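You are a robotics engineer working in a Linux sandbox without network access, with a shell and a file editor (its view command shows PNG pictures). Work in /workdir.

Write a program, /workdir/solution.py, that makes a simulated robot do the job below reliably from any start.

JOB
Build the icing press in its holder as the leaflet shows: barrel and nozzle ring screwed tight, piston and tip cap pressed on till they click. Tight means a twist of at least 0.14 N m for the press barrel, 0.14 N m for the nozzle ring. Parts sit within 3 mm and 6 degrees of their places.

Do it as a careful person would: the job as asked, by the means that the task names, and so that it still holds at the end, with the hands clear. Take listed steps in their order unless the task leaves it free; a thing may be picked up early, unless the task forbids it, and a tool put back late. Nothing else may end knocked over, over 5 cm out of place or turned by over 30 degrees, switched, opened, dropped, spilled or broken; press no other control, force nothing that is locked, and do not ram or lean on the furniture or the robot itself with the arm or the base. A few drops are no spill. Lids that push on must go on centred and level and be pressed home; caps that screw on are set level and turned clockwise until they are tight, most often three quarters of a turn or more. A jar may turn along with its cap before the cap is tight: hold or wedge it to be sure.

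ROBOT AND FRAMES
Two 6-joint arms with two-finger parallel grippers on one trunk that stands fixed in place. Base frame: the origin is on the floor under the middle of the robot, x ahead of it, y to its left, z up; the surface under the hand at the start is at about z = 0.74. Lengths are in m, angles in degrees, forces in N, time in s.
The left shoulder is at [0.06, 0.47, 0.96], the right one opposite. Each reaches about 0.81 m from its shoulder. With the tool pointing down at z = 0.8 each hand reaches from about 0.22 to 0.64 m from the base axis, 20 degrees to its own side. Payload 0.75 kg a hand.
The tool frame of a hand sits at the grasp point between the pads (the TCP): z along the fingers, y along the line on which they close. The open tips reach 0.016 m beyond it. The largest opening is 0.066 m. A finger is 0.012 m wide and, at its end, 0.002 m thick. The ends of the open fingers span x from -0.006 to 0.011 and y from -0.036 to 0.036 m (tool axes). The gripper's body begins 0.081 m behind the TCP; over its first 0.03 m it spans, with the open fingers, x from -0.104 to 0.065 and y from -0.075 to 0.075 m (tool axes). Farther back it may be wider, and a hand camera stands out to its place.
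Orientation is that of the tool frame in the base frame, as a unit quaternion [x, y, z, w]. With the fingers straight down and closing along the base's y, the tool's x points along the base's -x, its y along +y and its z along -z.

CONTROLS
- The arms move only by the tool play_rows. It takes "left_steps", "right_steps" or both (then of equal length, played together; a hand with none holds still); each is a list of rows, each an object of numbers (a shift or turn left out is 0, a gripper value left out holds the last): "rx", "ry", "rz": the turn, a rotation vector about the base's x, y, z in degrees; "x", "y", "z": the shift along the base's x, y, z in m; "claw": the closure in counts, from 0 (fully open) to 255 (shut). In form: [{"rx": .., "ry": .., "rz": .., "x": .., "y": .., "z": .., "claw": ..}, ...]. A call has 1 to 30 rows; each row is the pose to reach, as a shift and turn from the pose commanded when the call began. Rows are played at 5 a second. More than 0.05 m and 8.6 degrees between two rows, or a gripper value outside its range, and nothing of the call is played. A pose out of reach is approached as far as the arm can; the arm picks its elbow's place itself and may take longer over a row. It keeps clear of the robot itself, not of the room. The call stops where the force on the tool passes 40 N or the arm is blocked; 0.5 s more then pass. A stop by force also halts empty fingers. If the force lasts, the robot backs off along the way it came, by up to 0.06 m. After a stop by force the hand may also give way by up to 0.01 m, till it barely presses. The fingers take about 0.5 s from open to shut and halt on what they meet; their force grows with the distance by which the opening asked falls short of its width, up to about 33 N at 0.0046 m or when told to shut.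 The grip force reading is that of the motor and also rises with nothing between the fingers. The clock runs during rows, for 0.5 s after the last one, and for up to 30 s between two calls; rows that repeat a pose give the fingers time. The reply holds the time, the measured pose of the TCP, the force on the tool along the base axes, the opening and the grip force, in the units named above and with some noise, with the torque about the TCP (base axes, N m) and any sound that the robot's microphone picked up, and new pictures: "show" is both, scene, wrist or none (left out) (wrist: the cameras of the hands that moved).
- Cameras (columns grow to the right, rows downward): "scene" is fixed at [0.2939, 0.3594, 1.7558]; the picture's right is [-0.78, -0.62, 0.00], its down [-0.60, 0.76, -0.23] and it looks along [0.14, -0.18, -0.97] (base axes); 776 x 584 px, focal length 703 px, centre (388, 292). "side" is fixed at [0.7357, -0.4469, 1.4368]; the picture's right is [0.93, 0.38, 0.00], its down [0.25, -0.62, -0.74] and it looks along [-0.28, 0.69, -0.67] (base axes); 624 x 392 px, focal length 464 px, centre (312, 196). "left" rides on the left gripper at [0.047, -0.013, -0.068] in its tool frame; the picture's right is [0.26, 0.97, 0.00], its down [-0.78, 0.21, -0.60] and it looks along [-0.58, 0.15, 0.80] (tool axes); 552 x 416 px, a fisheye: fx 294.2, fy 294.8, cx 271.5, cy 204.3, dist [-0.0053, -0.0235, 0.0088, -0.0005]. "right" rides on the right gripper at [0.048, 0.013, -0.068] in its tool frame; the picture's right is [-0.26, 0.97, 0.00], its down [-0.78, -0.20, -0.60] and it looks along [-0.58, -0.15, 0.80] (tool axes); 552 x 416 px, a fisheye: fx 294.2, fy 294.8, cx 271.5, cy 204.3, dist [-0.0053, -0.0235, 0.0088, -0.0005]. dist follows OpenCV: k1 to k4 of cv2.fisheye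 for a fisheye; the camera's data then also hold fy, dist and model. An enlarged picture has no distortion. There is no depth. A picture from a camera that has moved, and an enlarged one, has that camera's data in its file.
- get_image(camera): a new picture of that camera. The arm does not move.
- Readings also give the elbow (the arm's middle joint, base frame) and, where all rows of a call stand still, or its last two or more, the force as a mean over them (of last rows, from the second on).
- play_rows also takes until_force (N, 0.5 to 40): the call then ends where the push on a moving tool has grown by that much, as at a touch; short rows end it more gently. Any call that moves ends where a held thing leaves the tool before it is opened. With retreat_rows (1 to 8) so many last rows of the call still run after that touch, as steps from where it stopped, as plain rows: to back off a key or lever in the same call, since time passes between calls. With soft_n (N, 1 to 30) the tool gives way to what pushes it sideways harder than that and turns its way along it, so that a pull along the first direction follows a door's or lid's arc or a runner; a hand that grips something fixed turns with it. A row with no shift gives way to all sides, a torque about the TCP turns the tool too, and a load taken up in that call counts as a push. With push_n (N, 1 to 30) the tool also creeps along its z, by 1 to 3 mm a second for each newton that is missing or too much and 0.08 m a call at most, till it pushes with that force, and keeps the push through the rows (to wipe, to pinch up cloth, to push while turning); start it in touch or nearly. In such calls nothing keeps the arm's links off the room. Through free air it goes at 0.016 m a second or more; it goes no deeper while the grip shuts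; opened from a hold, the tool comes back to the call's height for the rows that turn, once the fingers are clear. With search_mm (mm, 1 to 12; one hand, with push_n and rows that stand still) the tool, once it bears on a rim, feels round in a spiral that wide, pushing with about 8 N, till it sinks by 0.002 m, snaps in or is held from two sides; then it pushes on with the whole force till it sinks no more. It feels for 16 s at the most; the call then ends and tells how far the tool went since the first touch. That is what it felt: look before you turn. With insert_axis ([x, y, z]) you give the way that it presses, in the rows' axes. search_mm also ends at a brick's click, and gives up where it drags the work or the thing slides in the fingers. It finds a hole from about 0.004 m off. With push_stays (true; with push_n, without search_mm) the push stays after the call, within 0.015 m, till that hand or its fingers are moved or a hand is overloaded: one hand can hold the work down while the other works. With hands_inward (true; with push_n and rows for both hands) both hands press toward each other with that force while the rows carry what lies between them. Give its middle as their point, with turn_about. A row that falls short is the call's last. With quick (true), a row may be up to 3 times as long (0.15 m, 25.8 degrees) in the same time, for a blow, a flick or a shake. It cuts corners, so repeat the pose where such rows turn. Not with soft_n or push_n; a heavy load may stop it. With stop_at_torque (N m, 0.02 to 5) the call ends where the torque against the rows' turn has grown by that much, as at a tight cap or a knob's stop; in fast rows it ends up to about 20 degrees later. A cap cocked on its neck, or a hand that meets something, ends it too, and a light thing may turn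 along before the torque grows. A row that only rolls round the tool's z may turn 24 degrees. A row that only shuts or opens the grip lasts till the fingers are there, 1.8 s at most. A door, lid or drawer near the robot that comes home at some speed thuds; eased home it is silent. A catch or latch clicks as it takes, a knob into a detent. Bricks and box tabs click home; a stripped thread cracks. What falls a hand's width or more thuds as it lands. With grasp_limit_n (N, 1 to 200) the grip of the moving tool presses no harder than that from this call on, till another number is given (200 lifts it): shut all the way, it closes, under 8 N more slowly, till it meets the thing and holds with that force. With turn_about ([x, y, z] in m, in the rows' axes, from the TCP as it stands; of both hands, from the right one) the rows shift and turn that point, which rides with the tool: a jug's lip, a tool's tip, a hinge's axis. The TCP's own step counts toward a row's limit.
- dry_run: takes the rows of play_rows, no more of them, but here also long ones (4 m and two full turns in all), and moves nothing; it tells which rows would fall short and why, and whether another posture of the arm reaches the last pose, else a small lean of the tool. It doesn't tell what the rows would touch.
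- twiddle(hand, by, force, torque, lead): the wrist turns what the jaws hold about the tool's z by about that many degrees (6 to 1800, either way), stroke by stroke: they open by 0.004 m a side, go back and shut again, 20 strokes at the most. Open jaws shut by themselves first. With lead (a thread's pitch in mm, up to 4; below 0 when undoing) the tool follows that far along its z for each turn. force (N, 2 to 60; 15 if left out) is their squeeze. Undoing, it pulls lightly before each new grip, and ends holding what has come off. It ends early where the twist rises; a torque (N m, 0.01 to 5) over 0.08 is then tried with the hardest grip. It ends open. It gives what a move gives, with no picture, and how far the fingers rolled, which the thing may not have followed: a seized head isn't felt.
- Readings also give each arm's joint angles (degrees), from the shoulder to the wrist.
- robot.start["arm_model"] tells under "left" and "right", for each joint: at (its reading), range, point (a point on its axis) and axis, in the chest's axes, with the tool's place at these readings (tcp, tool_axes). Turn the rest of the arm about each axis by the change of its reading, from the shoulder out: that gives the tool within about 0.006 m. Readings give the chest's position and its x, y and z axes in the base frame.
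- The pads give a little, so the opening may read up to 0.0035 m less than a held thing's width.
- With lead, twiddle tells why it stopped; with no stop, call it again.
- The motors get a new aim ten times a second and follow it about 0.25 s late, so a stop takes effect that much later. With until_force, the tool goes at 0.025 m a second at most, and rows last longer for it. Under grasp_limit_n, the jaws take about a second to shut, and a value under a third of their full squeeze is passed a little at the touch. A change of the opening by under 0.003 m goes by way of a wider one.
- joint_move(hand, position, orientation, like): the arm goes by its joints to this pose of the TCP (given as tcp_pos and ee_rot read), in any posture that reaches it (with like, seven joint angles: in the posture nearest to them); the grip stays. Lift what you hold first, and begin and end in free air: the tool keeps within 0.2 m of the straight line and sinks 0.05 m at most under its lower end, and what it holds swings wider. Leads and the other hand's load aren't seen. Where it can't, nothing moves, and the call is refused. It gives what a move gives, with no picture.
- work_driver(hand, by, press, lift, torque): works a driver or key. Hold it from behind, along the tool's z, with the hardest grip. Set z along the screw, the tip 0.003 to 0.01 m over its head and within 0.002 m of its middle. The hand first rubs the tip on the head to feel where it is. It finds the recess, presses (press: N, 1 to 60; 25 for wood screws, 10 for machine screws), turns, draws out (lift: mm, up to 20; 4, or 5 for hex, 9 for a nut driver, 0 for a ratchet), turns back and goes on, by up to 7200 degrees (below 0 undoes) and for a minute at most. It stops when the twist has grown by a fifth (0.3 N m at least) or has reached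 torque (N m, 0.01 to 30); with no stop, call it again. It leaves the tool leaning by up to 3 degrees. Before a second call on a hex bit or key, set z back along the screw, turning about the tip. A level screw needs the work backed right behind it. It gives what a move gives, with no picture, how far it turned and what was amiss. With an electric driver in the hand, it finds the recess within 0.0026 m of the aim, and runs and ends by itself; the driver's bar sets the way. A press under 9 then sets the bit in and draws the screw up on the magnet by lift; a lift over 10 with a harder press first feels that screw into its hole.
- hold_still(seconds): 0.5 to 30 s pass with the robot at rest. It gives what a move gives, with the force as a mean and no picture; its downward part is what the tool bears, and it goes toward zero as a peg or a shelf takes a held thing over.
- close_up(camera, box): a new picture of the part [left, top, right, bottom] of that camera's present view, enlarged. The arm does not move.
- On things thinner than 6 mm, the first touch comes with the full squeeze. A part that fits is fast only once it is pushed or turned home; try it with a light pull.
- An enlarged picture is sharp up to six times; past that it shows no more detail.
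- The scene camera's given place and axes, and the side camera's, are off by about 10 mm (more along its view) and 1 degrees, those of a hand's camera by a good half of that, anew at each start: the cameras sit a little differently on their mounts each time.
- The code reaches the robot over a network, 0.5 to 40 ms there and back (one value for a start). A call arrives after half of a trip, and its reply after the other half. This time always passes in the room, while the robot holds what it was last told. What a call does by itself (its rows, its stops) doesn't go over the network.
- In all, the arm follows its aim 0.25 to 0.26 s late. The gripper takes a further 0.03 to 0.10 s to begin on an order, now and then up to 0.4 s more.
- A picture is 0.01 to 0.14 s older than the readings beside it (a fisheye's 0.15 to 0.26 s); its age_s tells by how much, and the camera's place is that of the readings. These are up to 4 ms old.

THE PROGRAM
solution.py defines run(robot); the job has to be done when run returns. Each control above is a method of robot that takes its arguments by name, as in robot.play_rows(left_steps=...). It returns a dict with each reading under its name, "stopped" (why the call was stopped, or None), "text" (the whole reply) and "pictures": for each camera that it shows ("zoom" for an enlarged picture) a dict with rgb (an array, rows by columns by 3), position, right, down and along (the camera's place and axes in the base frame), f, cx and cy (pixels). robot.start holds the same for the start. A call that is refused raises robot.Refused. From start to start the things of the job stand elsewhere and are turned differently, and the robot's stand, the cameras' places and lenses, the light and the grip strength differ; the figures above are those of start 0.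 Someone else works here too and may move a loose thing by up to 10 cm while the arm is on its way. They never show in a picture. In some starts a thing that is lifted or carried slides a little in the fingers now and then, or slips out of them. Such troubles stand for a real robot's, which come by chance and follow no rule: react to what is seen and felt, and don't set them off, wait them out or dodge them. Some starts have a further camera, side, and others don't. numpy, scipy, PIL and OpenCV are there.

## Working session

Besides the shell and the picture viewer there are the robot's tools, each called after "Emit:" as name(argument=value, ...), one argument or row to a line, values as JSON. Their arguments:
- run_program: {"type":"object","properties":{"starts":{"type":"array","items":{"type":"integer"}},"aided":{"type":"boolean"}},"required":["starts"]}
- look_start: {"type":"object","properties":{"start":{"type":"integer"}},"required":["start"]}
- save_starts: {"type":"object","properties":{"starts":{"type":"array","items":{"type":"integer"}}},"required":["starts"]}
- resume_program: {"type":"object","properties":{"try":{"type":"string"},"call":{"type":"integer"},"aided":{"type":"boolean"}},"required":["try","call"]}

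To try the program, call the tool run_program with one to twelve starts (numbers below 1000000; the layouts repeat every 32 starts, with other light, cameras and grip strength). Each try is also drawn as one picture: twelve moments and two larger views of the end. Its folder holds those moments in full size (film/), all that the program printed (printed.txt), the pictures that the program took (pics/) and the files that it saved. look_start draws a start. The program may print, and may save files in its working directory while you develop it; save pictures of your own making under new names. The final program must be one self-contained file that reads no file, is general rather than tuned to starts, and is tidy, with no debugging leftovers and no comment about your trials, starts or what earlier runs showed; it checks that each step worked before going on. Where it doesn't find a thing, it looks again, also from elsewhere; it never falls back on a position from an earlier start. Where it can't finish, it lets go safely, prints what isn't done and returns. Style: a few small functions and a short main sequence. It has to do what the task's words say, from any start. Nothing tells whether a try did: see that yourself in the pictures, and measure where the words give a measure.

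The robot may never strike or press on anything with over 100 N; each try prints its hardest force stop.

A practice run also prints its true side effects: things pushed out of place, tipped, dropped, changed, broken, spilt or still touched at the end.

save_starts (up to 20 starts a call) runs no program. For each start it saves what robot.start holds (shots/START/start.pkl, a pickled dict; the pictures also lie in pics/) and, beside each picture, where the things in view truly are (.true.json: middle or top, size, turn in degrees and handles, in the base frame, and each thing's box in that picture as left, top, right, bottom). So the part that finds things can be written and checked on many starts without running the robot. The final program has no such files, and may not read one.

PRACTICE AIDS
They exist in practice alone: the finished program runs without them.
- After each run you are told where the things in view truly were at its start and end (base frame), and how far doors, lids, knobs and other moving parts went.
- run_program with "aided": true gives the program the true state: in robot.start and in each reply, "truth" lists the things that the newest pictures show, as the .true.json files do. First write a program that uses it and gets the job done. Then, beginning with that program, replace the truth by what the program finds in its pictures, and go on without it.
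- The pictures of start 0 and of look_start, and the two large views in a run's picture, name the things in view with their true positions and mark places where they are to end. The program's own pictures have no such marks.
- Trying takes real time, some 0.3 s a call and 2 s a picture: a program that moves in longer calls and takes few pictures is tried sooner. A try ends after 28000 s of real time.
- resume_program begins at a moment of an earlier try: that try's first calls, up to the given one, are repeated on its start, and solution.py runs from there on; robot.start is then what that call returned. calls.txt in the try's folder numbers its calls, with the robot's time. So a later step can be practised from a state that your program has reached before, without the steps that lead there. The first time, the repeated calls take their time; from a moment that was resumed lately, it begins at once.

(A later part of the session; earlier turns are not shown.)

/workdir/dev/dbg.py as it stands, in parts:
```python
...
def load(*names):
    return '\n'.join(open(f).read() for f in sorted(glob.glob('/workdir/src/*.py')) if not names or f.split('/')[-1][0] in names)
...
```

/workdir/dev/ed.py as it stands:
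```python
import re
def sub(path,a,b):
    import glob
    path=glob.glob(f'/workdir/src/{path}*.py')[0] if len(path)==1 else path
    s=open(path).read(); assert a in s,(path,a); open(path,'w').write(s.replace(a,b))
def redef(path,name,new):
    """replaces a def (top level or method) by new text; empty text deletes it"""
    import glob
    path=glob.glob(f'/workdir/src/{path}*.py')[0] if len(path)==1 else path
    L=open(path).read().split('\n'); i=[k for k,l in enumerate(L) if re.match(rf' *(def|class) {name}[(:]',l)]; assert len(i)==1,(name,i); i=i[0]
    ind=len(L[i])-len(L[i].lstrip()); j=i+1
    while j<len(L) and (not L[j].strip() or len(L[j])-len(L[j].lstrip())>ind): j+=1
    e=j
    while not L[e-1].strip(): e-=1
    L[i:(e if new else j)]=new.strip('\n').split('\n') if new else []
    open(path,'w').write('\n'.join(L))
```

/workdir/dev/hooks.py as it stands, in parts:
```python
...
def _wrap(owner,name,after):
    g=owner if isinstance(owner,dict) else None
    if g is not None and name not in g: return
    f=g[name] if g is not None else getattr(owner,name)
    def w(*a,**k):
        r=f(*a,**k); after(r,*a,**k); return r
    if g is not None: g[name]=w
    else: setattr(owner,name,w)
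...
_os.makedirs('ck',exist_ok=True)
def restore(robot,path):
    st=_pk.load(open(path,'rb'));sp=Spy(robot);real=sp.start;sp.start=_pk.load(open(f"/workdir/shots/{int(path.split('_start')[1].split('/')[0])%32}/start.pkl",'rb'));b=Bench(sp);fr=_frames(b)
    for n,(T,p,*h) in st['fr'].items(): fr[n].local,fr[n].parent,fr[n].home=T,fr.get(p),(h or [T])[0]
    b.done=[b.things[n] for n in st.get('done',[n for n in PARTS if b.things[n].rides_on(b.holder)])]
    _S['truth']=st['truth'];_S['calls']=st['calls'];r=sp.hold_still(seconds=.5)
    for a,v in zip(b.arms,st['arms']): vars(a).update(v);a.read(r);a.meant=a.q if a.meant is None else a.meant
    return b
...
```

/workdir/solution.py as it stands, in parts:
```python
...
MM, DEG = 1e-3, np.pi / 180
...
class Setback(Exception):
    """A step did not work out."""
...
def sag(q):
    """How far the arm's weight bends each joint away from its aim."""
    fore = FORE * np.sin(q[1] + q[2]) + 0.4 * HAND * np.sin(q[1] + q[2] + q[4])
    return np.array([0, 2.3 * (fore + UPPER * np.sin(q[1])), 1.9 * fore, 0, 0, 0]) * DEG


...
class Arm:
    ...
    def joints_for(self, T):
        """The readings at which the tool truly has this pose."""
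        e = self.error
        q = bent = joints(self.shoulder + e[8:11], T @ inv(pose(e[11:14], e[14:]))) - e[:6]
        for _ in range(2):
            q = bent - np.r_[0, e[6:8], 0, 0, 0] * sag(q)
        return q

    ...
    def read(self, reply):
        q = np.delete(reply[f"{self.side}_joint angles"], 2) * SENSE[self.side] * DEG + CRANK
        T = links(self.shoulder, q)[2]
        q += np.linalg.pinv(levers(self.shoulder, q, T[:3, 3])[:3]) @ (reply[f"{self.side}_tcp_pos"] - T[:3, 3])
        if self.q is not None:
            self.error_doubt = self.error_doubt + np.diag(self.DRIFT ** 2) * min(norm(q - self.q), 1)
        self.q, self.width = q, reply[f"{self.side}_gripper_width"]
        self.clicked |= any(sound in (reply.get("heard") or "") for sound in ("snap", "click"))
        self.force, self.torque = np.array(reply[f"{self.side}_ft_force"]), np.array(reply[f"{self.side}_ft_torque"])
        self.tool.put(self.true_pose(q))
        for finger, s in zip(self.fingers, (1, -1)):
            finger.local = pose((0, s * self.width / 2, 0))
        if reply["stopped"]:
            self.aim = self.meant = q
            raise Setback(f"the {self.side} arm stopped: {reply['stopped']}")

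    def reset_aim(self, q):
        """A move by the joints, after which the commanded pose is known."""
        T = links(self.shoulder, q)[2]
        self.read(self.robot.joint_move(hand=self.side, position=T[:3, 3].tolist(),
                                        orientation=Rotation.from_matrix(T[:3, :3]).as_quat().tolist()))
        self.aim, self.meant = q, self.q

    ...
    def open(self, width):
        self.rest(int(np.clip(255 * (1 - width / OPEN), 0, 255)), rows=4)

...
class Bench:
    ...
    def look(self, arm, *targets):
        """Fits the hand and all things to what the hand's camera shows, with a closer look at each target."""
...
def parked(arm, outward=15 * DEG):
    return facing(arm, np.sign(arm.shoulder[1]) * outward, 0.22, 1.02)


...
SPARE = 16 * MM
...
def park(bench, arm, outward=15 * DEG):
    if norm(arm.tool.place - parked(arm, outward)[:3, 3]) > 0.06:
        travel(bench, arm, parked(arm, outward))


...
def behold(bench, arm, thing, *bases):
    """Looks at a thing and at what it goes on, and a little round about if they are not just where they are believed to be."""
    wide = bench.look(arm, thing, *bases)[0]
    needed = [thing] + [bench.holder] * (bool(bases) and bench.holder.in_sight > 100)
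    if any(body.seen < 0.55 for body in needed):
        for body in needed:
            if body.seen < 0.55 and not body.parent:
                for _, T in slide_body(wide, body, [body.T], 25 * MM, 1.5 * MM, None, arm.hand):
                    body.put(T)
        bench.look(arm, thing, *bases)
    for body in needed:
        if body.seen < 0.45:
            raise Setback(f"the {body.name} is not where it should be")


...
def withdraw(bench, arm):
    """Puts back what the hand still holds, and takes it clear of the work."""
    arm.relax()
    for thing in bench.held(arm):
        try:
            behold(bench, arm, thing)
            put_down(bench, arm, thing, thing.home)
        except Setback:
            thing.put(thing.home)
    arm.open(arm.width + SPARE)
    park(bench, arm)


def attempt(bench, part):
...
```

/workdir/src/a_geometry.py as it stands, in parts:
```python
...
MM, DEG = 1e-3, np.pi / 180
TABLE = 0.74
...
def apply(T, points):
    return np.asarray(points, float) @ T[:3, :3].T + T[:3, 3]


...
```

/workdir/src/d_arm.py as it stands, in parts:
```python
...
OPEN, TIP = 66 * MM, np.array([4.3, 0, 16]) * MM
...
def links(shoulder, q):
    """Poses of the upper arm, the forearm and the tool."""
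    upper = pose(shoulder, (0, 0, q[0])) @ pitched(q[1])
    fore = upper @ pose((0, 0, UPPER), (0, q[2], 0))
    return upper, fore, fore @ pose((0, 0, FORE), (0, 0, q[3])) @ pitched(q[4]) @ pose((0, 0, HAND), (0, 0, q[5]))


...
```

```bash
cd /workdir && python - <<'E'
import numpy as np
np.set_printoptions(precision=2,suppress=True,linewidth=200)
for r,c in (('029_start29',781),('029_start31',1334)):
    P=np.loadtxt(f'runs/{r}/plays.txt')
    for p in P[(P[:,0]>c-8)&(P[:,0]<c+22)]: print(int(p[0]),int(p[1]),p[2:8]-p[8:14],p[20],p[22:25])
    print()
E
W=200 ./lg 029_start29 760 12; grep -h -i "slid\|slip" runs/02[89]*/*.txt 2>/dev/null | cut -c1-200 | head; ls runs/029_start29
```

```text
774 0 [ 0.38 -0.67 -0.79 -0.11 -0.25  0.2 ] 60.3 [571.13 315.81 761.44]
775 0 [ 0.17 -1.29 -0.37 -0.13 -0.19  0.16] 42.9 [571.23 315.91 761.54]
776 0 [ 0.31 -2.31 -0.56 -0.08 -0.45 -0.01] 42.8 [570.35 316.32 774.61]
777 0 [ 0.28 -2.28 -0.69 -0.1  -0.28  0.21] 42.8 [570.45 316.58 789.29]
778 0 [ 0.21 -1.62 -0.27 -0.11  0.1   0.32] 42.8 [572.03 315.62 789.71]
782 0 [ 0.21 -1.21 -0.41 -0.2  -0.31  0.11] 0.0 [574.14 315.8  963.99]
783 0 [ 0.21 -1.19 -0.25 -0.21 -0.47  0.01] 0.0 [574.14 315.9  964.99]
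786 0 [ 0.2  -1.14 -0.23 -0.21 -0.42  0.01] 0.0 [574.02 315.73 965.74]
789 0 [ 0.19 -1.1  -0.15 -0.17 -0.36  0.01] 16.1 [574.34 315.47 966.43]
791 0 [ 0.58  0.16  1.51 -0.21 -1.24 -0.06] 16.1 [ 273.39  527.21 1032.92]
792 1 [ 0.19 -0.45 -1.04  0.03  0.3  -0.12] 45.1 [ 271.79 -526.59 1029.43]
793 1 [-0.27 -0.51 -0.77  0.28  0.03 -0.52] 61.2 [ 272.17 -525.84 1030.61]
798 0 [-0.06  0.9   1.52 -0.38 -1.2   0.23] 16.1 [ 171.49  278.2  1031.59]
799 1 [ 0.09 -0.15 -0.05  0.17 -0.04 -0.23] 61.2 [ 170.12 -278.38 1023.99]
802 0 [ 0.58  1.14  1.23 -0.33 -1.17  0.39] 16.1 [ 272.99  526.71 1030.49]

1327 1 [ 0.04 -1.27 -0.7  -0.1   0.1  -0.29] 25.2 [ 580.82 -141.32  761.03]
1328 1 [-0.02 -2.24 -0.45  0.36  0.26 -0.75] 25.2 [ 579.59 -142.59  771.15]
1329 1 [-0.01 -2.42 -0.78 -0.33 -0.16 -0.06] 25.2 [ 580.11 -141.43  773.9 ]
1330 1 [-0.   -2.09 -0.63  0.25  0.41 -0.64] 25.2 [ 580.08 -141.49  789.47]
1331 1 [ 0.   -1.46 -1.03  0.01  0.24 -0.26] 25.2 [ 579.88 -141.48  789.57]
1335 0 [-0.43  0.22 -1.    0.27  0.11 -0.05] 60.8 [ 273.42  529.34 1026.98]
1336 0 [-0.43  0.1  -0.86 -0.12 -0.   -0.15] 65.8 [ 273.48  530.74 1027.28]
1337 1 [ 0.2  -1.59  1.23  0.12 -1.45  0.02] 0.0 [ 539.5   -26.24 1022.37]
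1338 1 [ 0.21 -1.57  1.24  0.13 -1.45  0.02] 0.0 [ 539.6   -26.34 1022.67]
1341 1 [ 0.21 -1.54  1.3   0.14 -1.41  0.02] 0.0 [ 539.8   -26.25 1023.49]
1345 1 [ 0.66  1.58 -0.97 -0.56 -1.34 -0.67] 0.0 [ 591.34 -154.7   804.62]
1346 1 [ 0.85  0.9  -0.69 -0.8  -1.19 -0.49] 0.0 [ 590.74 -154.91  803.3 ]
1349 1 [ 0.85  0.89 -0.74 -0.78 -1.22 -0.49] 0.0 [ 589.02 -149.95  803.7 ]
1352 1 [ 1.06  1.14 -1.4  -0.86 -1.19 -0.19] 0.0 [ 589.2  -154.7   786.68]
1353 1 [ 1.06  1.41 -1.65 -1.17 -0.91  0.01] 0.0 [ 590.04 -154.67  780.59]
1354 1 [ 1.21  1.53 -1.16 -1.56 -1.04  0.41] 0.0 [ 584.94 -154.84  766.74]
1355 1 [ 1.11  1.25 -1.81 -1.31 -1.08  0.26] 0.0 [ 584.82 -151.87  765.38]

[780] L60 l w42.8 ring 0.88/304 [184.4 204.5 28.5 -0.5 0.3] ih [5.3 0.1 21.2 0.3 0.1] T [184 204] z28 tilt0 
[781] REPLY {'stopped': 'stopped in row 11 (left hand): the held thing left the tool; the commanded pose is now the measured one', 'heard': 'thud', 'stopped in row 11 (left hand)': 'the held thing lef
[781] SETBACK the left arm stopped: stopped in row 11 (left hand): the held thing left the tool; the commanded pose is now the measured one
[785] L61 l w0 ring 0.41/140 [185.8 205.1 209.8 7.6 -2.5] ih [5.7 0.4 15.3 -8.4 1.2] T [186 197] z-4 tilt90 rin0.4
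[788] L62 l w0 ring 0.44/142 [186.4 205.1 209.7 7.4 -1.7] ih [5.4 0.8 16 -8 1.8] T [186 197] z-4 tilt90 rin0.4
[788] SETBACK the ring is not where it should be
[795] confirm scene holder True 0.76/242 [382.8 113.7] [0.369, 0.099, 0.774]
[796] confirm scene ring False 0.40/158 [558.6 311.8] [0.555, 0.296, 0.762]
[797] confirm scene cap True 0.92/87 [539.1 -219.9] [0.526, -0.235, 0.75]
[801] confirm scene ring False 0.39/158 [558.4 312.7] [0.555, 0.296, 0.762]
[805] confirm side ring False 0.44/158 [574.7 343.8] [0.555, 0.296, 0.762]
[809] confirm side ring False 0.45/158 [574.6 343.4] [0.555, 0.296, 0.762]
calls.txt
ck
dbg
film
film.png
log.txt
pics
plays.txt
printed.txt
solution.py
```

```bash
cd /workdir && python - <<'E'
import sys; sys.path.insert(0,'dev')
from ed import *
sub('d','''            self.aim = self.meant = q
''','''            self.aim, self.meant = q - sag(q), q
''')
sub('h','''    wide = bench.look(arm, thing, *bases)[0]
''','''    if thing.parent is arm.tool and arm.width < 2 * MM:
        raise Setback(f"the {thing.name} has slipped out")
    wide = bench.look(arm, thing, *bases)[0]
''')
sub('h','''    arm.open(arm.width + SPARE)
    park(bench, arm)
''','''    arm.open(arm.width + SPARE)
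    park(bench, arm)
    arm.reset_aim(arm.joints_for(parked(arm)))
''')
sub('dev/hooks.py','''sp.start=_pk.load(open(f"/workdir/shots/{int(path.split('_start')[1].split('/')[0])%32}/start.pkl",'rb'))''','''own=path.split('/ck/')[0]+'/ck/start.pkl';sp.start=_pk.load(open(own if _os.path.exists(own) else f"/workdir/shots/{int(path.split('_start')[1].split('/')[0])%32}/start.pkl",'rb'))''')
sub('dev/hooks.py','''def restore(''','''_wrap(Bench,'__init__',lambda r,b,robot:_pk.dump({**robot.start,'pictures':{n:{k:v for k,v in p.items() if k!='rgb'} for n,p in robot.start['pictures'].items()}},open('ck/start.pkl','wb')))
def restore(''')
E
./mk && cp solution.py dev/sol_031.py; df -h /workdir | tail -1
```

```text
/dev/vda        252G  4.7G   77G   6% /
```

Emit:
run_program(
  starts=[35,36,38,39,43,44,47,49,50,52],
  aided=true,
)

```text
start 35: the program ran to its end; ended at 1062 s after 967 calls; force stops 0; side effects: none; picture: runs/031_start35/film.png
truly, at the start (base frame, m): press holder middle [0.393, 0.161, 0.774], turned 19.0 degrees; plunger middle [0.451, 0.553, 0.789], turned -54.0 degrees; winged press head middle [0.288, -0.005, 0.75], turned -31.0 degrees; piston seal middle [0.534, 0.065, 0.744], turned 53.0 degrees; star nozzle middle [0.554, -0.135, 0.76], turned -58.0 degrees; piston middle [0.374, 0.298, 0.75], turned -48.0 degrees; press barrel middle [0.556, -0.015, 0.793], turned -17.0 degrees; nozzle ring middle [0.511, 0.365, 0.749], turned -45.0 degrees; tip cap middle [0.43, -0.145, 0.75], turned -45.0 degrees; cake tin middle [0.57, -0.31, 0.777], turned -90.0 degrees
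truly, at the end (base frame, m): press holder middle [0.393, 0.161, 0.774], turned 19.0 degrees; plunger middle [0.394, 0.161, 0.813], turned -91.0 degrees; winged press head middle [0.394, 0.161, 0.806], turned 18.0 degrees; piston seal middle [0.394, 0.161, 0.866], turned -47.0 degrees; star nozzle middle [0.394, 0.162, 0.928], turned 28.0 degrees; piston middle [0.394, 0.161, 0.863], turned -1.0 degrees; press barrel middle [0.394, 0.161, 0.859], turned -84.0 degrees; nozzle ring middle [0.394, 0.161, 0.906], turned -117.0 degrees; tip cap middle [0.394, 0.162, 0.943], turned 66.0 degrees; lid middle [0.58, 0.71, 0.828], turned -90.0 degrees; biscuit tin middle [0.58, 0.71, 0.782], turned -90.0 degrees
plunger: fitted
head: fitted
piston: fitted
seal: fitted
barrel: fitted
the right arm falls short; trying again
nozzle: fitted
ring: fitted
cap: fitted

start 36: the program ran to its end; ended at 1173 s after 1070 calls; force stops 0; side effects: none; picture: runs/031_start36/film.png
truly, at the start (base frame, m): press holder middle [0.3, -0.046, 0.774], turned -60.0 degrees; plunger middle [0.469, 0.176, 0.789], turned 78.0 degrees; winged press head middle [0.487, -0.234, 0.75], turned 53.0 degrees; piston seal middle [0.443, 0.029, 0.744], turned -123.0 degrees; star nozzle middle [0.541, -0.047, 0.76], turned -144.0 degrees; piston middle [0.341, 0.124, 0.75], turned -22.0 degrees; press barrel middle [0.383, 0.202, 0.793], turned 62.0 degrees; nozzle ring middle [0.527, 0.079, 0.749], turned 64.0 degrees; tip cap middle [0.451, 0.105, 0.75], turned -10.0 degrees
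truly, at the end (base frame, m): press holder middle [0.3, -0.045, 0.774], turned -61.0 degrees; plunger middle [0.3, -0.044, 0.813], turned 129.0 degrees; winged press head middle [0.3, -0.044, 0.806], turned 119.0 degrees; piston seal middle [0.3, -0.044, 0.867], turned -134.0 degrees; star nozzle middle [0.299, -0.043, 0.928], turned -104.0 degrees; piston middle [0.299, -0.043, 0.864], turned -143.0 degrees; press barrel middle [0.3, -0.044, 0.859], turned -105.0 degrees; nozzle ring middle [0.3, -0.044, 0.906], turned 20.0 degrees; tip cap middle [0.299, -0.043, 0.943], turned -105.0 degrees; lid middle [0.58, 0.51, 0.828], turned -90.0 degrees; cake tin middle [0.57, -0.51, 0.777], turned -90.0 degrees; biscuit tin middle [0.58, 0.51, 0.782], turned -90.0 degrees
plunger: fitted
head: fitted
piston: fitted
seal: fitted
barrel: fitted
nozzle: fitted
ring: fitted
cap: fitted

start 38: the program ran to its end; ended at 1356 s after 1246 calls; force stops 0; side effects: none; picture: runs/031_start38/film.png
truly, at the start (base frame, m): press holder middle [0.446, 0.109, 0.774], turned 78.0 degrees; plunger middle [0.62, -0.047, 0.789], turned 69.0 degrees; winged press head middle [0.366, -0.113, 0.75], turned -129.0 degrees; piston seal middle [0.536, -0.181, 0.744], turned -40.0 degrees; star nozzle middle [0.504, -0.055, 0.76], turned 15.0 degrees; piston middle [0.504, 0.392, 0.75], turned -133.0 degrees; press barrel middle [0.484, 0.282, 0.793], turned 176.0 degrees; nozzle ring middle [0.596, 0.388, 0.749], turned -123.0 degrees; tip cap middle [0.579, 0.097, 0.75], turned -179.0 degrees
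truly, at the end (base frame, m): press holder middle [0.446, 0.109, 0.774], turned 78.0 degrees; plunger middle [0.446, 0.11, 0.813], turned 115.0 degrees; winged press head middle [0.446, 0.11, 0.806], turned -102.0 degrees; piston seal middle [0.446, 0.11, 0.866], turned 82.0 degrees; star nozzle middle [0.445, 0.11, 0.928], turned 37.0 degrees; piston middle [0.446, 0.11, 0.863], turned 3.0 degrees; press barrel middle [0.446, 0.11, 0.859], turned -102.0 degrees; nozzle ring middle [0.446, 0.11, 0.906], turned -46.0 degrees; tip cap middle [0.445, 0.11, 0.943], turned -121.0 degrees; lid middle [0.63, 0.61, 0.828], turned -90.0 degrees; cake tin middle [0.62, -0.41, 0.777], turned -90.0 degrees; biscuit tin middle [0.63, 0.61, 0.782], turned -90.0 degrees
plunger: fitted
head: fitted
piston: fitted
seal: fitted
barrel: fitted
nozzle: fitted
the ring is not where it should be; trying again
ring: fitted
cap: fitted

start 39: the program ran to its end; ended at 1290 s after 1136 calls; force stops 0; side effects: none; picture: runs/031_start39/film.png
truly, at the start (base frame, m): press holder middle [0.453, 0.131, 0.774], turned 64.0 degrees; plunger middle [0.365, -0.01, 0.789], turned -122.0 degrees; winged press head middle [0.415, -0.24, 0.75], turned 172.0 degrees; piston seal middle [0.447, -0.103, 0.744], turned 88.0 degrees; star nozzle middle [0.313, 0.102, 0.76], turned -160.0 degrees; piston middle [0.545, 0.271, 0.75], turned -2.0 degrees; press barrel middle [0.312, 0.213, 0.793], turned 23.0 degrees; nozzle ring middle [0.597, 0.071, 0.749], turned -169.0 degrees; tip cap middle [0.611, -0.22, 0.75], turned 27.0 degrees; cake tin middle [0.57, -0.46, 0.777], turned -90.0 degrees
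truly, at the end (base frame, m): press holder middle [0.454, 0.131, 0.774], turned 62.0 degrees; plunger middle [0.453, 0.13, 0.813], turned -105.0 degrees; winged press head middle [0.453, 0.13, 0.806], turned 62.0 degrees; piston seal middle [0.453, 0.13, 0.866], turned 164.0 degrees; star nozzle middle [0.453, 0.131, 0.928], turned -153.0 degrees; piston middle [0.453, 0.13, 0.863], turned -27.0 degrees; press barrel middle [0.453, 0.13, 0.859], turned 27.0 degrees; nozzle ring middle [0.453, 0.13, 0.906], turned -83.0 degrees; tip cap middle [0.453, 0.131, 0.943], turned 124.0 degrees; lid middle [0.58, 0.56, 0.828], turned -90.0 degrees; biscuit tin middle [0.58, 0.56, 0.782], turned -90.0 degrees; cake tin middle [0.57, -0.46, 0.777], turned -90.0 degrees
plunger: fitted
head: fitted
the fingers have not got the piston; trying again
piston: fitted
seal: fitted
barrel: fitted
nozzle: fitted
ring: fitted
cap: fitted

start 43: the program ran to its end; ended at 1273 s after 1108 calls; force stops 0; side effects: none; picture: runs/031_start43/film.png
truly, at the start (base frame, m): press holder middle [0.424, 0.136, 0.774], turned -104.0 degrees; plunger middle [0.611, 0.106, 0.789], turned 79.0 degrees; winged press head middle [0.46, -0.273, 0.75], turned 16.0 degrees; piston seal middle [0.442, -0.148, 0.744], turned -112.0 degrees; star nozzle middle [0.585, -0.058, 0.76], turned 26.0 degrees; piston middle [0.577, 0.293, 0.75], turned 79.0 degrees; press barrel middle [0.454, -0.056, 0.793], turned 102.0 degrees; nozzle ring middle [0.394, 0.337, 0.749], turned -45.0 degrees; tip cap middle [0.324, -0.042, 0.75], turned -170.0 degrees
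truly, at the end (base frame, m): press holder middle [0.424, 0.136, 0.774], turned -105.0 degrees; plunger middle [0.424, 0.136, 0.813], turned 157.0 degrees; winged press head middle [0.424, 0.137, 0.806], turned 75.0 degrees; piston seal middle [0.424, 0.136, 0.866], turned 156.0 degrees; star nozzle middle [0.424, 0.136, 0.928], turned -20.0 degrees; piston middle [0.424, 0.136, 0.863], turned 53.0 degrees; press barrel middle [0.424, 0.137, 0.859], turned 161.0 degrees; nozzle ring middle [0.424, 0.137, 0.906], turned -60.0 degrees; tip cap middle [0.424, 0.136, 0.943], turned -148.0 degrees; lid middle [0.58, 0.51, 0.828], turned -90.0 degrees; cake tin middle [0.57, -0.51, 0.777], turned -90.0 degrees; biscuit tin middle [0.58, 0.51, 0.782], turned -90.0 degrees
plunger: fitted
head: fitted
piston: fitted
seal: fitted
the barrel is not where it should be; trying again
barrel: fitted
the right arm falls short; trying again
nozzle: fitted
ring: fitted
cap: fitted

start 44: the program ran to its end; ended at 983 s after 954 calls; force stops 0; side effects: none; picture: runs/031_start44/film.png
truly, at the start (base frame, m): press holder middle [0.385, 0.126, 0.774], turned -12.0 degrees; plunger middle [0.424, 0.526, 0.789], turned -77.0 degrees; winged press head middle [0.348, -0.128, 0.75], turned 130.0 degrees; piston seal middle [0.521, 0.342, 0.744], turned 159.0 degrees; star nozzle middle [0.625, 0.111, 0.76], turned -172.0 degrees; piston middle [0.254, 0.308, 0.75], turned 117.0 degrees; press barrel middle [0.503, 0.433, 0.793], turned -156.0 degrees; nozzle ring middle [0.586, 0.208, 0.749], turned 50.0 degrees; tip cap middle [0.62, -0.141, 0.75], turned 19.0 degrees; cake tin middle [0.57, -0.31, 0.777], turned -90.0 degrees
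truly, at the end (base frame, m): press holder middle [0.386, 0.126, 0.774], turned -12.0 degrees; plunger middle [0.385, 0.126, 0.813], turned -147.0 degrees; winged press head middle [0.385, 0.127, 0.806], turned -12.0 degrees; piston seal middle [0.385, 0.126, 0.866], turned 135.0 degrees; star nozzle middle [0.385, 0.127, 0.928], turned -95.0 degrees; piston middle [0.385, 0.126, 0.863], turned 121.0 degrees; press barrel middle [0.385, 0.127, 0.859], turned 168.0 degrees; nozzle ring middle [0.385, 0.127, 0.906], turned 12.0 degrees; tip cap middle [0.385, 0.127, 0.943], turned 90.0 degrees; lid middle [0.58, 0.71, 0.828], turned -90.0 degrees; biscuit tin middle [0.58, 0.71, 0.782], turned -90.0 degrees
plunger: fitted
head: fitted
piston: fitted
seal: fitted
barrel: fitted
nozzle: fitted
ring: fitted
cap: fitted

start 47: the program ran to its end; ended at 1585 s after 1462 calls; force stops 0; side effects: none; picture: runs/031_start47/film.png
truly, at the start (base frame, m): press holder middle [0.544, 0.146, 0.774], turned -134.0 degrees; plunger middle [0.452, -0.011, 0.789], turned -178.0 degrees; winged press head middle [0.304, 0.253, 0.75], turned 119.0 degrees; piston seal middle [0.385, 0.076, 0.744], turned -153.0 degrees; star nozzle middle [0.29, -0.04, 0.76], turned 61.0 degrees; piston middle [0.403, 0.295, 0.75], turned -176.0 degrees; press barrel middle [0.449, 0.391, 0.793], turned -167.0 degrees; nozzle ring middle [0.605, 0.314, 0.749], turned 93.0 degrees; tip cap middle [0.559, -0.075, 0.75], turned 53.0 degrees
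truly, at the end (base frame, m): press holder middle [0.544, 0.146, 0.774], turned -134.0 degrees; winged press head middle [0.544, 0.147, 0.806], turned 46.0 degrees; piston seal middle [0.544, 0.147, 0.866], turned 162.0 degrees; star nozzle middle [0.544, 0.146, 0.928], turned 138.0 degrees; piston middle [0.544, 0.146, 0.863], turned 25.0 degrees; press barrel middle [0.544, 0.147, 0.859], turned -66.0 degrees; nozzle ring middle [0.544, 0.147, 0.906], turned 121.0 degrees; tip cap middle [0.544, 0.146, 0.943], turned -88.0 degrees; lid middle [0.58, 0.66, 0.828], turned -90.0 degrees; biscuit tin middle [0.58, 0.66, 0.782], turned -90.0 degrees; cake tin middle [0.57, -0.36, 0.777], turned -90.0 degrees
plunger: fitted
the left arm stopped: stopped in row 7 (left hand): the held thing left the tool; the commanded pose is now the measured one; trying again
head: fitted
piston: fitted
seal: fitted
barrel: fitted
nozzle: fitted
ring: fitted
the left arm stopped: stopped in row 16 (left hand): the held thing left the tool; the commanded pose is now the measured one; trying again
cap: fitted

start 49: the program ran to its end; ended at 904 s after 762 calls; force stops 0; side effects: none; picture: runs/031_start49/film.png
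truly, at the start (base frame, m): press holder middle [0.432, 0.135, 0.774], turned -177.0 degrees; plunger middle [0.435, 0.486, 0.789], turned -86.0 degrees; winged press head middle [0.328, -0.076, 0.75], turned -158.0 degrees; piston seal middle [0.571, 0.08, 0.744], turned -102.0 degrees; star nozzle middle [0.508, -0.023, 0.76], turned 121.0 degrees; piston middle [0.399, 0.337, 0.75], turned -117.0 degrees; press barrel middle [0.605, 0.186, 0.793], turned 96.0 degrees; nozzle ring middle [0.588, 0.363, 0.749], turned -75.0 degrees; tip cap middle [0.501, -0.084, 0.75], turned -111.0 degrees; cake tin middle [0.57, -0.36, 0.777], turned -90.0 degrees
truly, at the end (base frame, m): press holder middle [0.431, 0.135, 0.774], turned -178.0 degrees; plunger middle [0.431, 0.135, 0.813], turned -121.0 degrees; winged press head middle [0.431, 0.135, 0.806], turned -179.0 degrees; piston seal middle [0.431, 0.135, 0.866], turned -96.0 degrees; star nozzle middle [0.646, -0.081, 0.751], turned 54.0 degrees; piston middle [0.431, 0.135, 0.863], turned 132.0 degrees; press barrel middle [0.431, 0.135, 0.859], turned 122.0 degrees; nozzle ring middle [0.588, 0.363, 0.749], turned -75.0 degrees; tip cap middle [0.501, -0.084, 0.75], turned -111.0 degrees; lid middle [0.58, 0.66, 0.828], turned -90.0 degrees; cake tin middle [0.57, -0.36, 0.777], turned -90.0 degrees; biscuit tin middle [0.58, 0.66, 0.782], turned -90.0 degrees
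plunger: fitted
head: fitted
piston: fitted
the left arm stopped: stopped in row 8 (left hand): the held thing left the tool; the commanded pose is now the measured one; trying again
seal: fitted
barrel: fitted
the left arm stopped: stopped in row 15 (left hand): the held thing left the tool; the commanded pose is now the measured one; trying again
not found: nozzle; not done: nozzle, ring, cap

start 50: the program ran to its end; ended at 1149 s after 1103 calls; force stops 0; side effects: none; picture: runs/031_start50/film.png
truly, at the start (base frame, m): press holder middle [0.503, 0.246, 0.774], turned -152.0 degrees; plunger middle [0.467, 0.531, 0.789], turned -100.0 degrees; winged press head middle [0.437, -0.098, 0.75], turned -105.0 degrees; piston seal middle [0.318, 0.244, 0.744], turned -98.0 degrees; star nozzle middle [0.629, -0.151, 0.76], turned -135.0 degrees; piston middle [0.292, 0.44, 0.75], turned 120.0 degrees; press barrel middle [0.582, 0.062, 0.793], turned -47.0 degrees; nozzle ring middle [0.433, 0.114, 0.749], turned 161.0 degrees; tip cap middle [0.334, 0.142, 0.75], turned 169.0 degrees; cake tin middle [0.57, -0.31, 0.777], turned -90.0 degrees
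truly, at the end (base frame, m): press holder middle [0.503, 0.246, 0.774], turned -152.0 degrees; plunger middle [0.502, 0.246, 0.813], turned -131.0 degrees; winged press head middle [0.502, 0.245, 0.806], turned -153.0 degrees; piston seal middle [0.502, 0.246, 0.866], turned 47.0 degrees; star nozzle middle [0.502, 0.245, 0.928], turned 57.0 degrees; piston middle [0.502, 0.246, 0.863], turned -166.0 degrees; press barrel middle [0.502, 0.245, 0.859], turned -51.0 degrees; nozzle ring middle [0.502, 0.245, 0.906], turned -77.0 degrees; tip cap middle [0.502, 0.245, 0.943], turned -138.0 degrees; lid middle [0.58, 0.71, 0.828], turned -90.0 degrees
plunger: fitted
head: fitted
the left arm stopped: stopped in row 15 (left hand): the held thing left the tool; the commanded pose is now the measured one; trying again
piston: fitted
seal: fitted
barrel: fitted
nozzle: fitted
ring: fitted
cap: fitted

start 52: the program ran to its end; ended at 1414 s after 1285 calls; force stops 0; side effects: none; picture: runs/031_start52/film.png
truly, at the start (base frame, m): press holder middle [0.538, 0.213, 0.774], turned -87.0 degrees; plunger middle [0.383, 0.098, 0.789], turned -100.0 degrees; winged press head middle [0.278, 0.008, 0.75], turned -43.0 degrees; piston seal middle [0.354, 0.307, 0.744], turned -164.0 degrees; star nozzle middle [0.624, -0.184, 0.76], turned 99.0 degrees; piston middle [0.5, 0.354, 0.75], turned -18.0 degrees; press barrel middle [0.575, 0.357, 0.793], turned 73.0 degrees; nozzle ring middle [0.427, 0.387, 0.749], turned 94.0 degrees; tip cap middle [0.538, 0.058, 0.75], turned -118.0 degrees; cake tin middle [0.57, -0.36, 0.777], turned -90.0 degrees; press leaflet middle [0.777, 0.016, 0.873], turned -85.0 degrees
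truly, at the end (base frame, m): press holder middle [0.538, 0.213, 0.774], turned -87.0 degrees; plunger middle [0.538, 0.213, 0.813], turned -94.0 degrees; winged press head middle [0.538, 0.213, 0.806], turned -87.0 degrees; piston seal middle [0.538, 0.213, 0.866], turned -55.0 degrees; star nozzle middle [0.538, 0.212, 0.928], turned -58.0 degrees; piston middle [0.538, 0.213, 0.863], turned -80.0 degrees; press barrel middle [0.538, 0.213, 0.859], turned 32.0 degrees; nozzle ring middle [0.538, 0.213, 0.906], turned -71.0 degrees; tip cap middle [0.538, 0.212, 0.943], turned -145.0 degrees; lid middle [0.58, 0.66, 0.828], turned -90.0 degrees; biscuit tin middle [0.58, 0.66, 0.782], turned -90.0 degrees; cake tin middle [0.57, -0.36, 0.777], turned -90.0 degrees
plunger: fitted
head: fitted
piston: fitted
seal: fitted
barrel: fitted
the nozzle is not where it should be; trying again
the nozzle is not where it should be; trying again
nozzle: fitted
ring: fitted
cap: fitted
```

```bash
cd /workdir; ./sm 031 40 | sed 's/stopped: stopped in row/ROW/g; s/the held thing left the tool; the commanded pose is now the[a-z ]*/SLIP/g' | cut -c1-900
```

```text
== 031_start35 116:plunger 200:head 248:snap 257:piston 334:seal 569:barrel 654:SETBACK the right arm falls short 667:nozzle 881:ring 946:snap 958:cap 967:END  lowers=8
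== 031_start36 108:plunger 199:head 257:snap 270:piston 339:seal 565:barrel 708:nozzle 928:ring 1053:snap 1062:cap 1070:END  lowers=10
== 031_start38 134:plunger 246:head 304:snap 314:piston 396:seal 720:barrel 882:nozzle 897:SETBACK the ring is not where it should be 1157:ring 1229:snap 1238:cap 1246:END  lowers=11
== 031_start39 114:plunger 211:head 237:SETBACK the fingers have not got the piston 317:snap 326:piston 402:seal 672:barrel 740:nozzle 987:ring 1118:snap 1128:cap 1136:END  lowers=9
== 031_start43 119:plunger 214:head 274:snap 285:piston 378:seal 391:SETBACK the barrel is not where it should be 655:barrel 748:SETBACK the right arm falls short 761:nozzle 1014:ring 1090:snap 1100:cap 1108:END  lowers=9
== 031_start44 111:plunger 200:head 258:snap 267:piston 333:seal 552:barrel 627:nozzle 852:ring 935:snap 945:cap 954:END  lowers=8
== 031_start47 122:plunger 151:ROW 7 (left hand): SLIP151:SETBACK the left arm ROW 7 (left hand): the held thing left the tool; the commanded po 152:SETBACK the head has slipped out 272:head 319:snap 329:piston 399:seal 781:barrel 859:nozzle 1245:ring 1356:ROW 16 (left hand): SLIP1356:SETBACK the left arm ROW 16 (left hand): the held thing left the tool; the commanded  1357:SETBACK the cap has slipped out 1444:snap 1454:cap 1462:END  lowers=10
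== 031_start49 109:plunger 205:head 264:snap 277:piston 315:ROW 8 (left hand): SLIP315:SETBACK the left arm ROW 8 (left hand): the held thing left the tool; the commanded po 316:SETBACK the seal has slipped out 408:seal 648:barrel 681:ROW 15 (left hand): SLIP681:SETBACK the left arm ROW 15 (left hand): the held thing left the tool; the commanded p 682:SETBACK the nozzle has slipped out 756:SETBACK not found: nozzle 762:END  lowers=5
== 031_start50 115:plunger 203:head 230:ROW 15 (left hand): SLIP230:SETBACK the left arm ROW 15 (left hand): the held thing left the tool; the commanded p 231:SETBACK the piston has slipped out 307:snap 317:piston 388:seal 631:barrel 795:nozzle 1026:ring 1085:snap 1095:cap 1103:END  lowers=9
== 031_start52 136:plunger 252:head 317:snap 326:piston 393:seal 642:barrel 694:SETBACK the nozzle is not where it should be 712:SETBACK the nozzle is not where it should be 780:SETBACK the nozzle is not where it should be 806:SETBACK the nozzle is not where it should be 968:nozzle 1194:ring 1266:snap 1277:cap 1285:END  lowers=10
```

```bash
cd /workdir && W=230 ./lg 031_start35 570 14; echo; W=230 ./lg 031_start52 642 46; python - <<'E'
import numpy as np
np.set_printoptions(precision=1,suppress=True,linewidth=200)
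for r,c in (('031_start35',654),):
    P=np.loadtxt(f'runs/{r}/plays.txt')
    for p in P[(P[:,0]>c-16)&(P[:,0]<c+6)]: print(int(p[0]),int(p[1]),p[2:8],p[8:14],p[14:17],p[20],p[22:25])
E
```

```text
[578] L47 r w44.9 nozzle 0.67/302 [162.5 -291 0 0 -0] T [161 -296] z0 tilt0 
[587] L48 r w44.9 nozzle 0.72/270 [163.2 -291.6 -0 0 0] T [161 -296] z0 tilt0 
[608] L49 r w27.8 nozzle 0.87/214 [162 -292.7 26.3 -2.6 2.4] ih [12.5 0.1 19.9 -37.1 0.4] T [160 -297] z26 tilt1 
[614] L50 r w27.5 nozzle 0.82/290 [-2.4 -10.1 198.5 0.3 -0.2] ih [12.8 0 19.8 -37.6 0.2] T [-2 -10] z202 tilt2 | barrel 0.57/530 [0.9 0.2 66 0.2 0.1] T [1 0] z66 tilt0 hol0.4
[623] L51 r w27.5 nozzle 0.82/324 [-0.2 -0.1 181.3 -0.5 -1] ih [12.6 0 19.9 -36.9 0.1] T [0 1] z181 tilt2 | barrel 0.86/481 [1.2 -0.2 66 -0.2 -0.1] T [1 0] z66 tilt0 hol0.5
[637] lowered None [-0.6 -0.2 0] [-2.4 -6.1 0.1]
[641] L52 r w27.5 nozzle 0.87/176 [2.4 3.5 165.6 -0.2 -0.7] ih [12.4 -0 20.4 -36.8 0.3] T [0 1] z168 tilt0 hol0.4
[654] SETBACK the right arm falls short
[665] confirm scene holder True 0.84/230 [409.6 156.2] [0.393, 0.161, 0.774]
[666] confirm scene ring True 0.95/158 [523.8 359.4] [0.511, 0.365, 0.749]
[667] confirm scene cap True 0.92/87 [448.7 -145.8] [0.43, -0.145, 0.75]
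[667] calib left [1.1 0.4 -0.3 -2 -2 -1.9] [-0.1 0.1] [6.7 -4.4 0.8 -0.5 0.1 -0.2] [0 -0.1 -0.1]
[667] calib right [-0.5 0.5 -0.8 2.2 1.2 1.4] [0.1 -0] [24 -5.8 1 0.1 -0.2 -0] [-0 -0.2 0]
[667] CHECKPOINT nozzle

[642] L50 l w64.4 barrel 0.78/616 [0.2 -0.3 66 0.2 -0.1] T [0 -1] z66 tilt0 
[642] CHECKPOINT barrel
[642] PLAN nozzle right tilt -34 [34.5 68.8 50 -34.8 45.1 -110.1] [310 -60 740 0 0 0]
[652] L51 r w45.1 nozzle 0.80/320 [88.3 -392.1 0 0 -0] T [86 -397] z0 tilt0 
[657] L52 r w45.1 nozzle 0.86/320 [88.2 -392.2 0 0 0] T [86 -397] z0 tilt0 
[686] L53 r w27.4 nozzle 0.82/298 [88.2 -393.2 28.7 -0.4 -0.3] ih [-2.1 -0.1 21.3 31.7 0.8] T [85 -398] z29 tilt0 
[691] L54 r w27.8 nozzle 0.45/308 [-223.3 -263.4 26.5 2.2 -0.3] ih [-0.3 -0.1 21.3 29.9 1.7] T [-217 -271] z18 tilt23 noz0.4
[694] L55 r w27.8 nozzle 0.44/306 [-223.1 -263.2 26.9 1.8 0.5] ih [-0.2 0 21 30.6 2.2] T [-217 -271] z18 tilt23 noz0.4
[694] SETBACK the nozzle is not where it should be
[701] L56 r w27.8 nozzle 0.46/300 [-223.3 -263.8 27.5 1.4 1.7] ih [-0 -0.1 20.7 31.2 2.9] T [-217 -271] z18 tilt23 noz0.5
[704] L57 r w27.8 nozzle 0.48/304 [-223.1 -263.6 27.6 1.6 1.2] ih [-0.1 -0.1 20.9 30.8 2.6] T [-217 -271] z18 tilt23 noz0.5
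[709] L58 r w27.8 nozzle 0.38/300 [88.9 -389.2 31 0.4 0.1] ih [-1.3 -0 21.2 31.6 2.2] T [77 -391] z22 tilt33 noz0.4
[712] L59 r w27.8 nozzle 0.42/302 [89 -389.5 28.7 0.9 -1.4] ih [-2.2 -0 23.2 32.3 3.4] T [77 -391] z22 tilt33 noz0.4
[712] SETBACK the nozzle is not where it should be
[719] confirm scene holder True 0.90/265 [533.1 202.6] [0.538, 0.213, 0.774]
[720] confirm scene ring True 0.90/157 [420.2 377.1] [0.427, 0.387, 0.749]
[721] confirm scene cap True 0.92/87 [533.5 46.9] [0.538, 0.058, 0.75]
[722] confirm scene nozzle True 0.81/159 [641.7 -202.3] [0.644, -0.189, 0.76]
[722] calib left [1.2 0.1 -0.4 -1.9 -0.3 -2.2] [0 0.1] [-10.5 -13.3 -0.5 -0.6 0 -0] [0.2 -0.2 -0.1]
[722] calib right [1.2 0.2 -0.6 -2.3 -1.2 1.5] [0 -0] [-6.5 -7.4 -1.4 -0 -0 -0] [0.3 0.1 0.1]
[722] PLAN nozzle right tilt -34 [32.9 75.9 35.3 -32.9 56.5 -106.9] [310 -60 740 0 0 0]
[729] L60 r w44.8 nozzle 0.77/332 [109.5 -403.4 -0 0 0] T [106 -402] z0 tilt0 
[734] L61 r w44.8 nozzle 0.84/320 [109.1 -403.6 0 0 0] T [106 -402] z0 tilt0 
[772] L62 r w27 nozzle 0.86/294 [109.8 -402.6 25.8 -0.2 -0.1] ih [-6 -0 24.6 32.3 -0.4] T [106 -401] z25 tilt0 
[777] L63 r w27.4 nozzle 0.42/290 [-225.8 -265 21.1 -0.3 2.2] ih [-4.3 -0.1 25.7 33.1 0.7] T [-222 -268] z15 tilt20 noz0.4
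[780] L64 r w27.4 nozzle 0.40/294 [-225.6 -264.7 22.3 0.3 2.1] ih [-3.6 0.1 24.9 32.5 0.9] T [-222 -268] z16 tilt20 noz0.4
[780] SETBACK the nozzle is not where it should be
[787] L65 r w27.4 nozzle 0.47/310 [-224.4 -265.6 24.5 2.5 2] ih [-2.7 -0.5 22.9 30.6 2] T [-221 -268] z16 tilt20 noz0.5
[790] L66 r w27.4 nozzle 0.48/298 [-224.5 -265.8 24.9 2.4 3.1] ih [-2.5 -0.6 22.5 31.1 2.9] T [-221 -268] z16 tilt20 noz0.5
[795] L67 r w27 nozzle 0.46/312 [109.1 -402.8 26 0.1 -1.4] ih [-2.8 -0.6 23.1 31.5 3.8] T [98 -399] z19 tilt24 noz0.5
[798] L68 r w27 nozzle 0.47/316 [108.9 -402.9 26.1 0.2 -1.8] ih [-2.7 -0.6 23 31.7 4.2] T [98 -400] z19 tilt24 noz0.5
[803] L69 r w27 nozzle 0.43/316 [109.3 -403.1 7 -0.6 -0.3] ih [-2.7 -0.6 23.1 31.4 4.3] T [98 -400] z0 tilt25 noz0.4
[806] L70 r w27 nozzle 0.41/272 [109.2 -403 7.3 -0.5 -0.3] ih [-2.6 -0.6 22.9 31.5 4.2] T [98 -399] z0 tilt25 noz0.4
[806] SETBACK the nozzle is not where it should be
[813] confirm scene holder True 0.90/265 [533 202.2] [0.538, 0.213, 0.774]
[814] confirm scene ring True 0.89/158 [420.1 376.8] [0.427, 0.387, 0.749]
[815] confirm scene cap True 0.92/87 [533.2 46.4] [0.538, 0.058, 0.75]
[816] confirm scene nozzle True 0.81/159 [650.1 -204.6] [0.652, -0.192, 0.76]
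[816] calib left [1.2 0.1 -0.4 -1.9 -0.3 -2.2] [0 0.1] [-10.5 -13.3 -0.5 -0.6 0 -0] [0.2 -0.2 -0.1]
[816] calib right [0.7 0.2 -0.5 -2.2 -1.1 1.5] [0.1 -0] [-8 -8.8 -1 -0.1 -0.1 -0] [0.3 0.1 0.1]
[816] PLAN nozzle right tilt 44 [34.7 75.9 39 -47.6 51.7 84.6] [310 -60 740 0 0 0]
[823] L71 r w45.1 nozzle 0.65/306 [117.5 -406.7 0 0 -0] T [114 -405] z0 tilt0 
[828] L72 r w45.1 nozzle 0.77/283 [118.3 -406.4 -0 0 -0] T [114 -405] z0 tilt0 
[848] L73 r w27.8 nozzle 0.85/282 [117.2 -407.2 25.9 -0.2 0.6] ih [12.6 0.1 19.6 -39.3 0.6] T [114 -406] z26 tilt0 
[853] L74 r w27.4 nozzle 0.87/276 [-226.1 -262.3 22.2 13 -10.9] ih [8.8 0.2 21.9 -25.1 -0.4] T [-224 -267] z18 tilt20 
[861] L75 r w27.4 nozzle 0.88/276 [-222.8 -261.2 5.5 -0.1 0.1] ih [8.8 0.2 22 -25.2 -0.7] T [-226 -262] z8 tilt3 
639 1 [63.1 64.8 22.9 -1.3 48.5 -2.3] [63.1 66.7 23.  -1.2 48.8 -2.4] [2.7 6.3 2.1] 27.5 [408.  155.9 931.5]
642 1 [63.1 64.8 22.9 -1.3 48.5 -2.3] [63.1 66.6 23.1 -1.2 48.9 -2.4] [1.1 2.6 0.4] 44.4 [409.9 156.4 928.9]
643 1 [63.2 64.1 21.4 -0.8 49.6 -2.8] [63.1 66.6 22.4 -0.9 49.9 -2.8] [ 0.1  1.3 -0.8] 44.4 [408.7 156.2 932.2]
644 1 [63.  65.5 20.5 -0.8 50.2 -2.8] [63.1 66.6 22.4 -0.6 49.9 -2.9] [-0.5 -1.1 -0.9] 44.4 [408.3 156.5 933.1]
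645 1 [62.8 65.7 19.8 -1.  50.7 -2.7] [63.1 66.6 21.6 -0.6 50.4 -3.1] [-2.2 -3.9 -0.6] 44.4 [408.6 157.1 938. ]
646 1 [62.8 65.9 18.1 -1.  52.2 -2.6] [63.  66.7 18.9 -0.8 52.6 -3. ] [-2.4 -6.4 -0.8] 44.4 [409.4 157.3 951.9]
647 1 [62.8 64.4 20.4 -1.3 51.  -2.2] [63.  66.7 20.7 -1.1 51.5 -2.8] [3.3 6.1 0.6] 44.4 [409.5 155.8 940.1]
648 1 [62.8 66.  17.6 -1.3 52.8 -2.1] [63.1 66.7 19.5 -1.2 52.5 -2.7] [-2.4 -4.2 -0.7] 44.4 [409.7 155.8 947.8]
649 1 [62.8 66.5 15.2 -1.4 54.7 -2.1] [63.  67.3 15.8 -1.2 55.1 -2.7] [-2.1 -5.6 -0.7] 44.4 [410.2 156.6 961.4]
650 1 [62.9 65.  16.4 -1.3 54.3 -2. ] [63.  67.5 16.7 -1.5 54.5 -2.2] [ 3.5  6.9 -0.4] 44.4 [410.8 156.1 954.1]
651 1 [62.9 67.  14.  -1.4 56.5 -2. ] [63.  67.9 14.4 -1.8 57.1 -1.9] [-2.  -5.4 -1. ] 44.4 [410.5 153.7 960. ]
652 1 [63.1 67.7 14.  -1.  57.3 -2.1] [63.  68.5 14.3 -1.3 57.5 -1.9] [-2.1 -3.2 -1.1] 44.4 [408.9 153.4 952.6]
653 1 [63.3 68.1 14.  -1.2 58.  -2.1] [63.  69.4 13.7 -1.1 58.8 -2. ] [-3.3 -5.6  0. ] 44.4 [407.  151.4 943.3]
654 1 [63.3 66.8 14.  -1.5 57.7 -2.1] [63.  69.3 14.  -1.2 58.4 -2. ] [ 2.5  4.1 -0.1] 44.4 [407.8 151.7 943.3]
655 0 [ 14.5 -17.6 113.1   2.2  84.8   2.2] [ 14.8 -17.2 113.6   2.1  85.    2.5] [ 0.7 -0.1 -0.1] 64.4 [ 269.9  524.2 1020.1]
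656 0 [ 14.5 -17.6 113.1   2.2  84.8   2.2] [ 14.7 -17.2 113.6   2.1  85.    2.4] [-0.1  0.7 -0.4] 64.4 [ 270.   524.  1020.2]
658 1 [63.1 68.1 14.  -1.4 58.9 -1.9] [63.1 68.8 15.  -1.7 59.1 -2. ] [-1.9 -4.1 -1.6] 44.4 [406.4 147.7 940. ]
659 1 [63.1 68.1 14.  -1.4 58.9 -1.9] [63.1 68.8 15.6 -1.5 58.6 -2. ] [2.2 3.2 0. ] 60.6 [405.9 148.1 936.7]
```

```bash
cd /workdir && cat dev/ll.py; cat src/*.py > /tmp/sol.py; python - <<'E'
import sys; sys.path.insert(0,'/tmp')
from sol import *
P=np.loadtxt('runs/031_start52/plays.txt')
np.set_printoptions(precision=1,suppress=True,linewidth=200)
S=P[(P[:,0]>=683)&(P[:,0]<=689)]
for p in S: print(int(p[0]),p[8:14],p[22:25])
a,b=S[0,8:14]*DEG,S[-1,8:14]*DEG
print([round((apply(links((.06,-.47,.96),q)[2],TIP)[2]-TABLE)*1e3) for q in np.linspace(a,b,12)])
E
```

```text
from dbg import *
exec(load());exec(DRAW)
import os
def load_pic(f):
    d=json.load(open(f));d['rgb']=np.ascontiguousarray(cv2.imread(f[:-5]+'.png')[...,::-1]);return d
def load_look(run,call,side=None):
    class R: start=pickle.load(open(f"/workdir/shots/{int(run.split('_start')[1])%32}/start.pkl",'rb'))
    b=Bench(R);st=pickle.load(open(f'/workdir/runs/{run}/ck/{call}.pkl','rb'))
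    fr={**b.things,**{c.name:c for c in b.clutter},**b.cameras,**{a.side:a.tool for a in b.arms},**{a.side+'cam':a.camera for a in b.arms}}
    for n,(T,p,h) in st['fr'].items():
        if n in fr: fr[n].local,fr[n].parent,fr[n].home=T,fr.get(p),h
    b.done=st.get('done',[])
    for a,v in zip(b.arms,st['arms']):
        vars(a).update(v)
        for f,s in zip(a.fingers,(1,-1)): f.local=pose((0,s*a.width/2,0))
    files=sorted([x for x in glob.glob(f'/workdir/runs/{run}/pics/*.json') if 'true' not in x],key=lambda x:int(os.path.basename(x).split('_')[0]))
    calls=[int(l.split()[0]) for l in open(f'/workdir/runs/{run}/calls.txt') if 'get_image' in l or 'close_up' in l]
    at=dict(zip(calls[::-1],files[::-1]));pics=[];k=call
    while True:
        if k not in at: return b,None,[]
        f=[at[k]];pics.insert(0,load_pic(f[0]));k-=1
        if 'zoom' not in f[0]: break
    arm=b.arms['right' in f[0]]
    return b,arm,[View(p,arm.camera) for p in pics]
683 [ 36.1  77.5  26.2 -32.2  70.8 -99. ] [ 613.2 -183.9  788. ]
684 [ 36.1  77.5  26.2 -32.1  70.9 -99.1] [ 612.9 -184.1  787.6]
688 [43.4 57.7 67.  37.1 70.5 55. ] [319.6 -65.9 784.4]
689 [43.4 57.7 67.  37.1 70.4 55. ] [319.7 -65.7 784.4]
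[33, 21, 12, 5, 0, -1, 0, 4, 10, 18, 29, 40]
```

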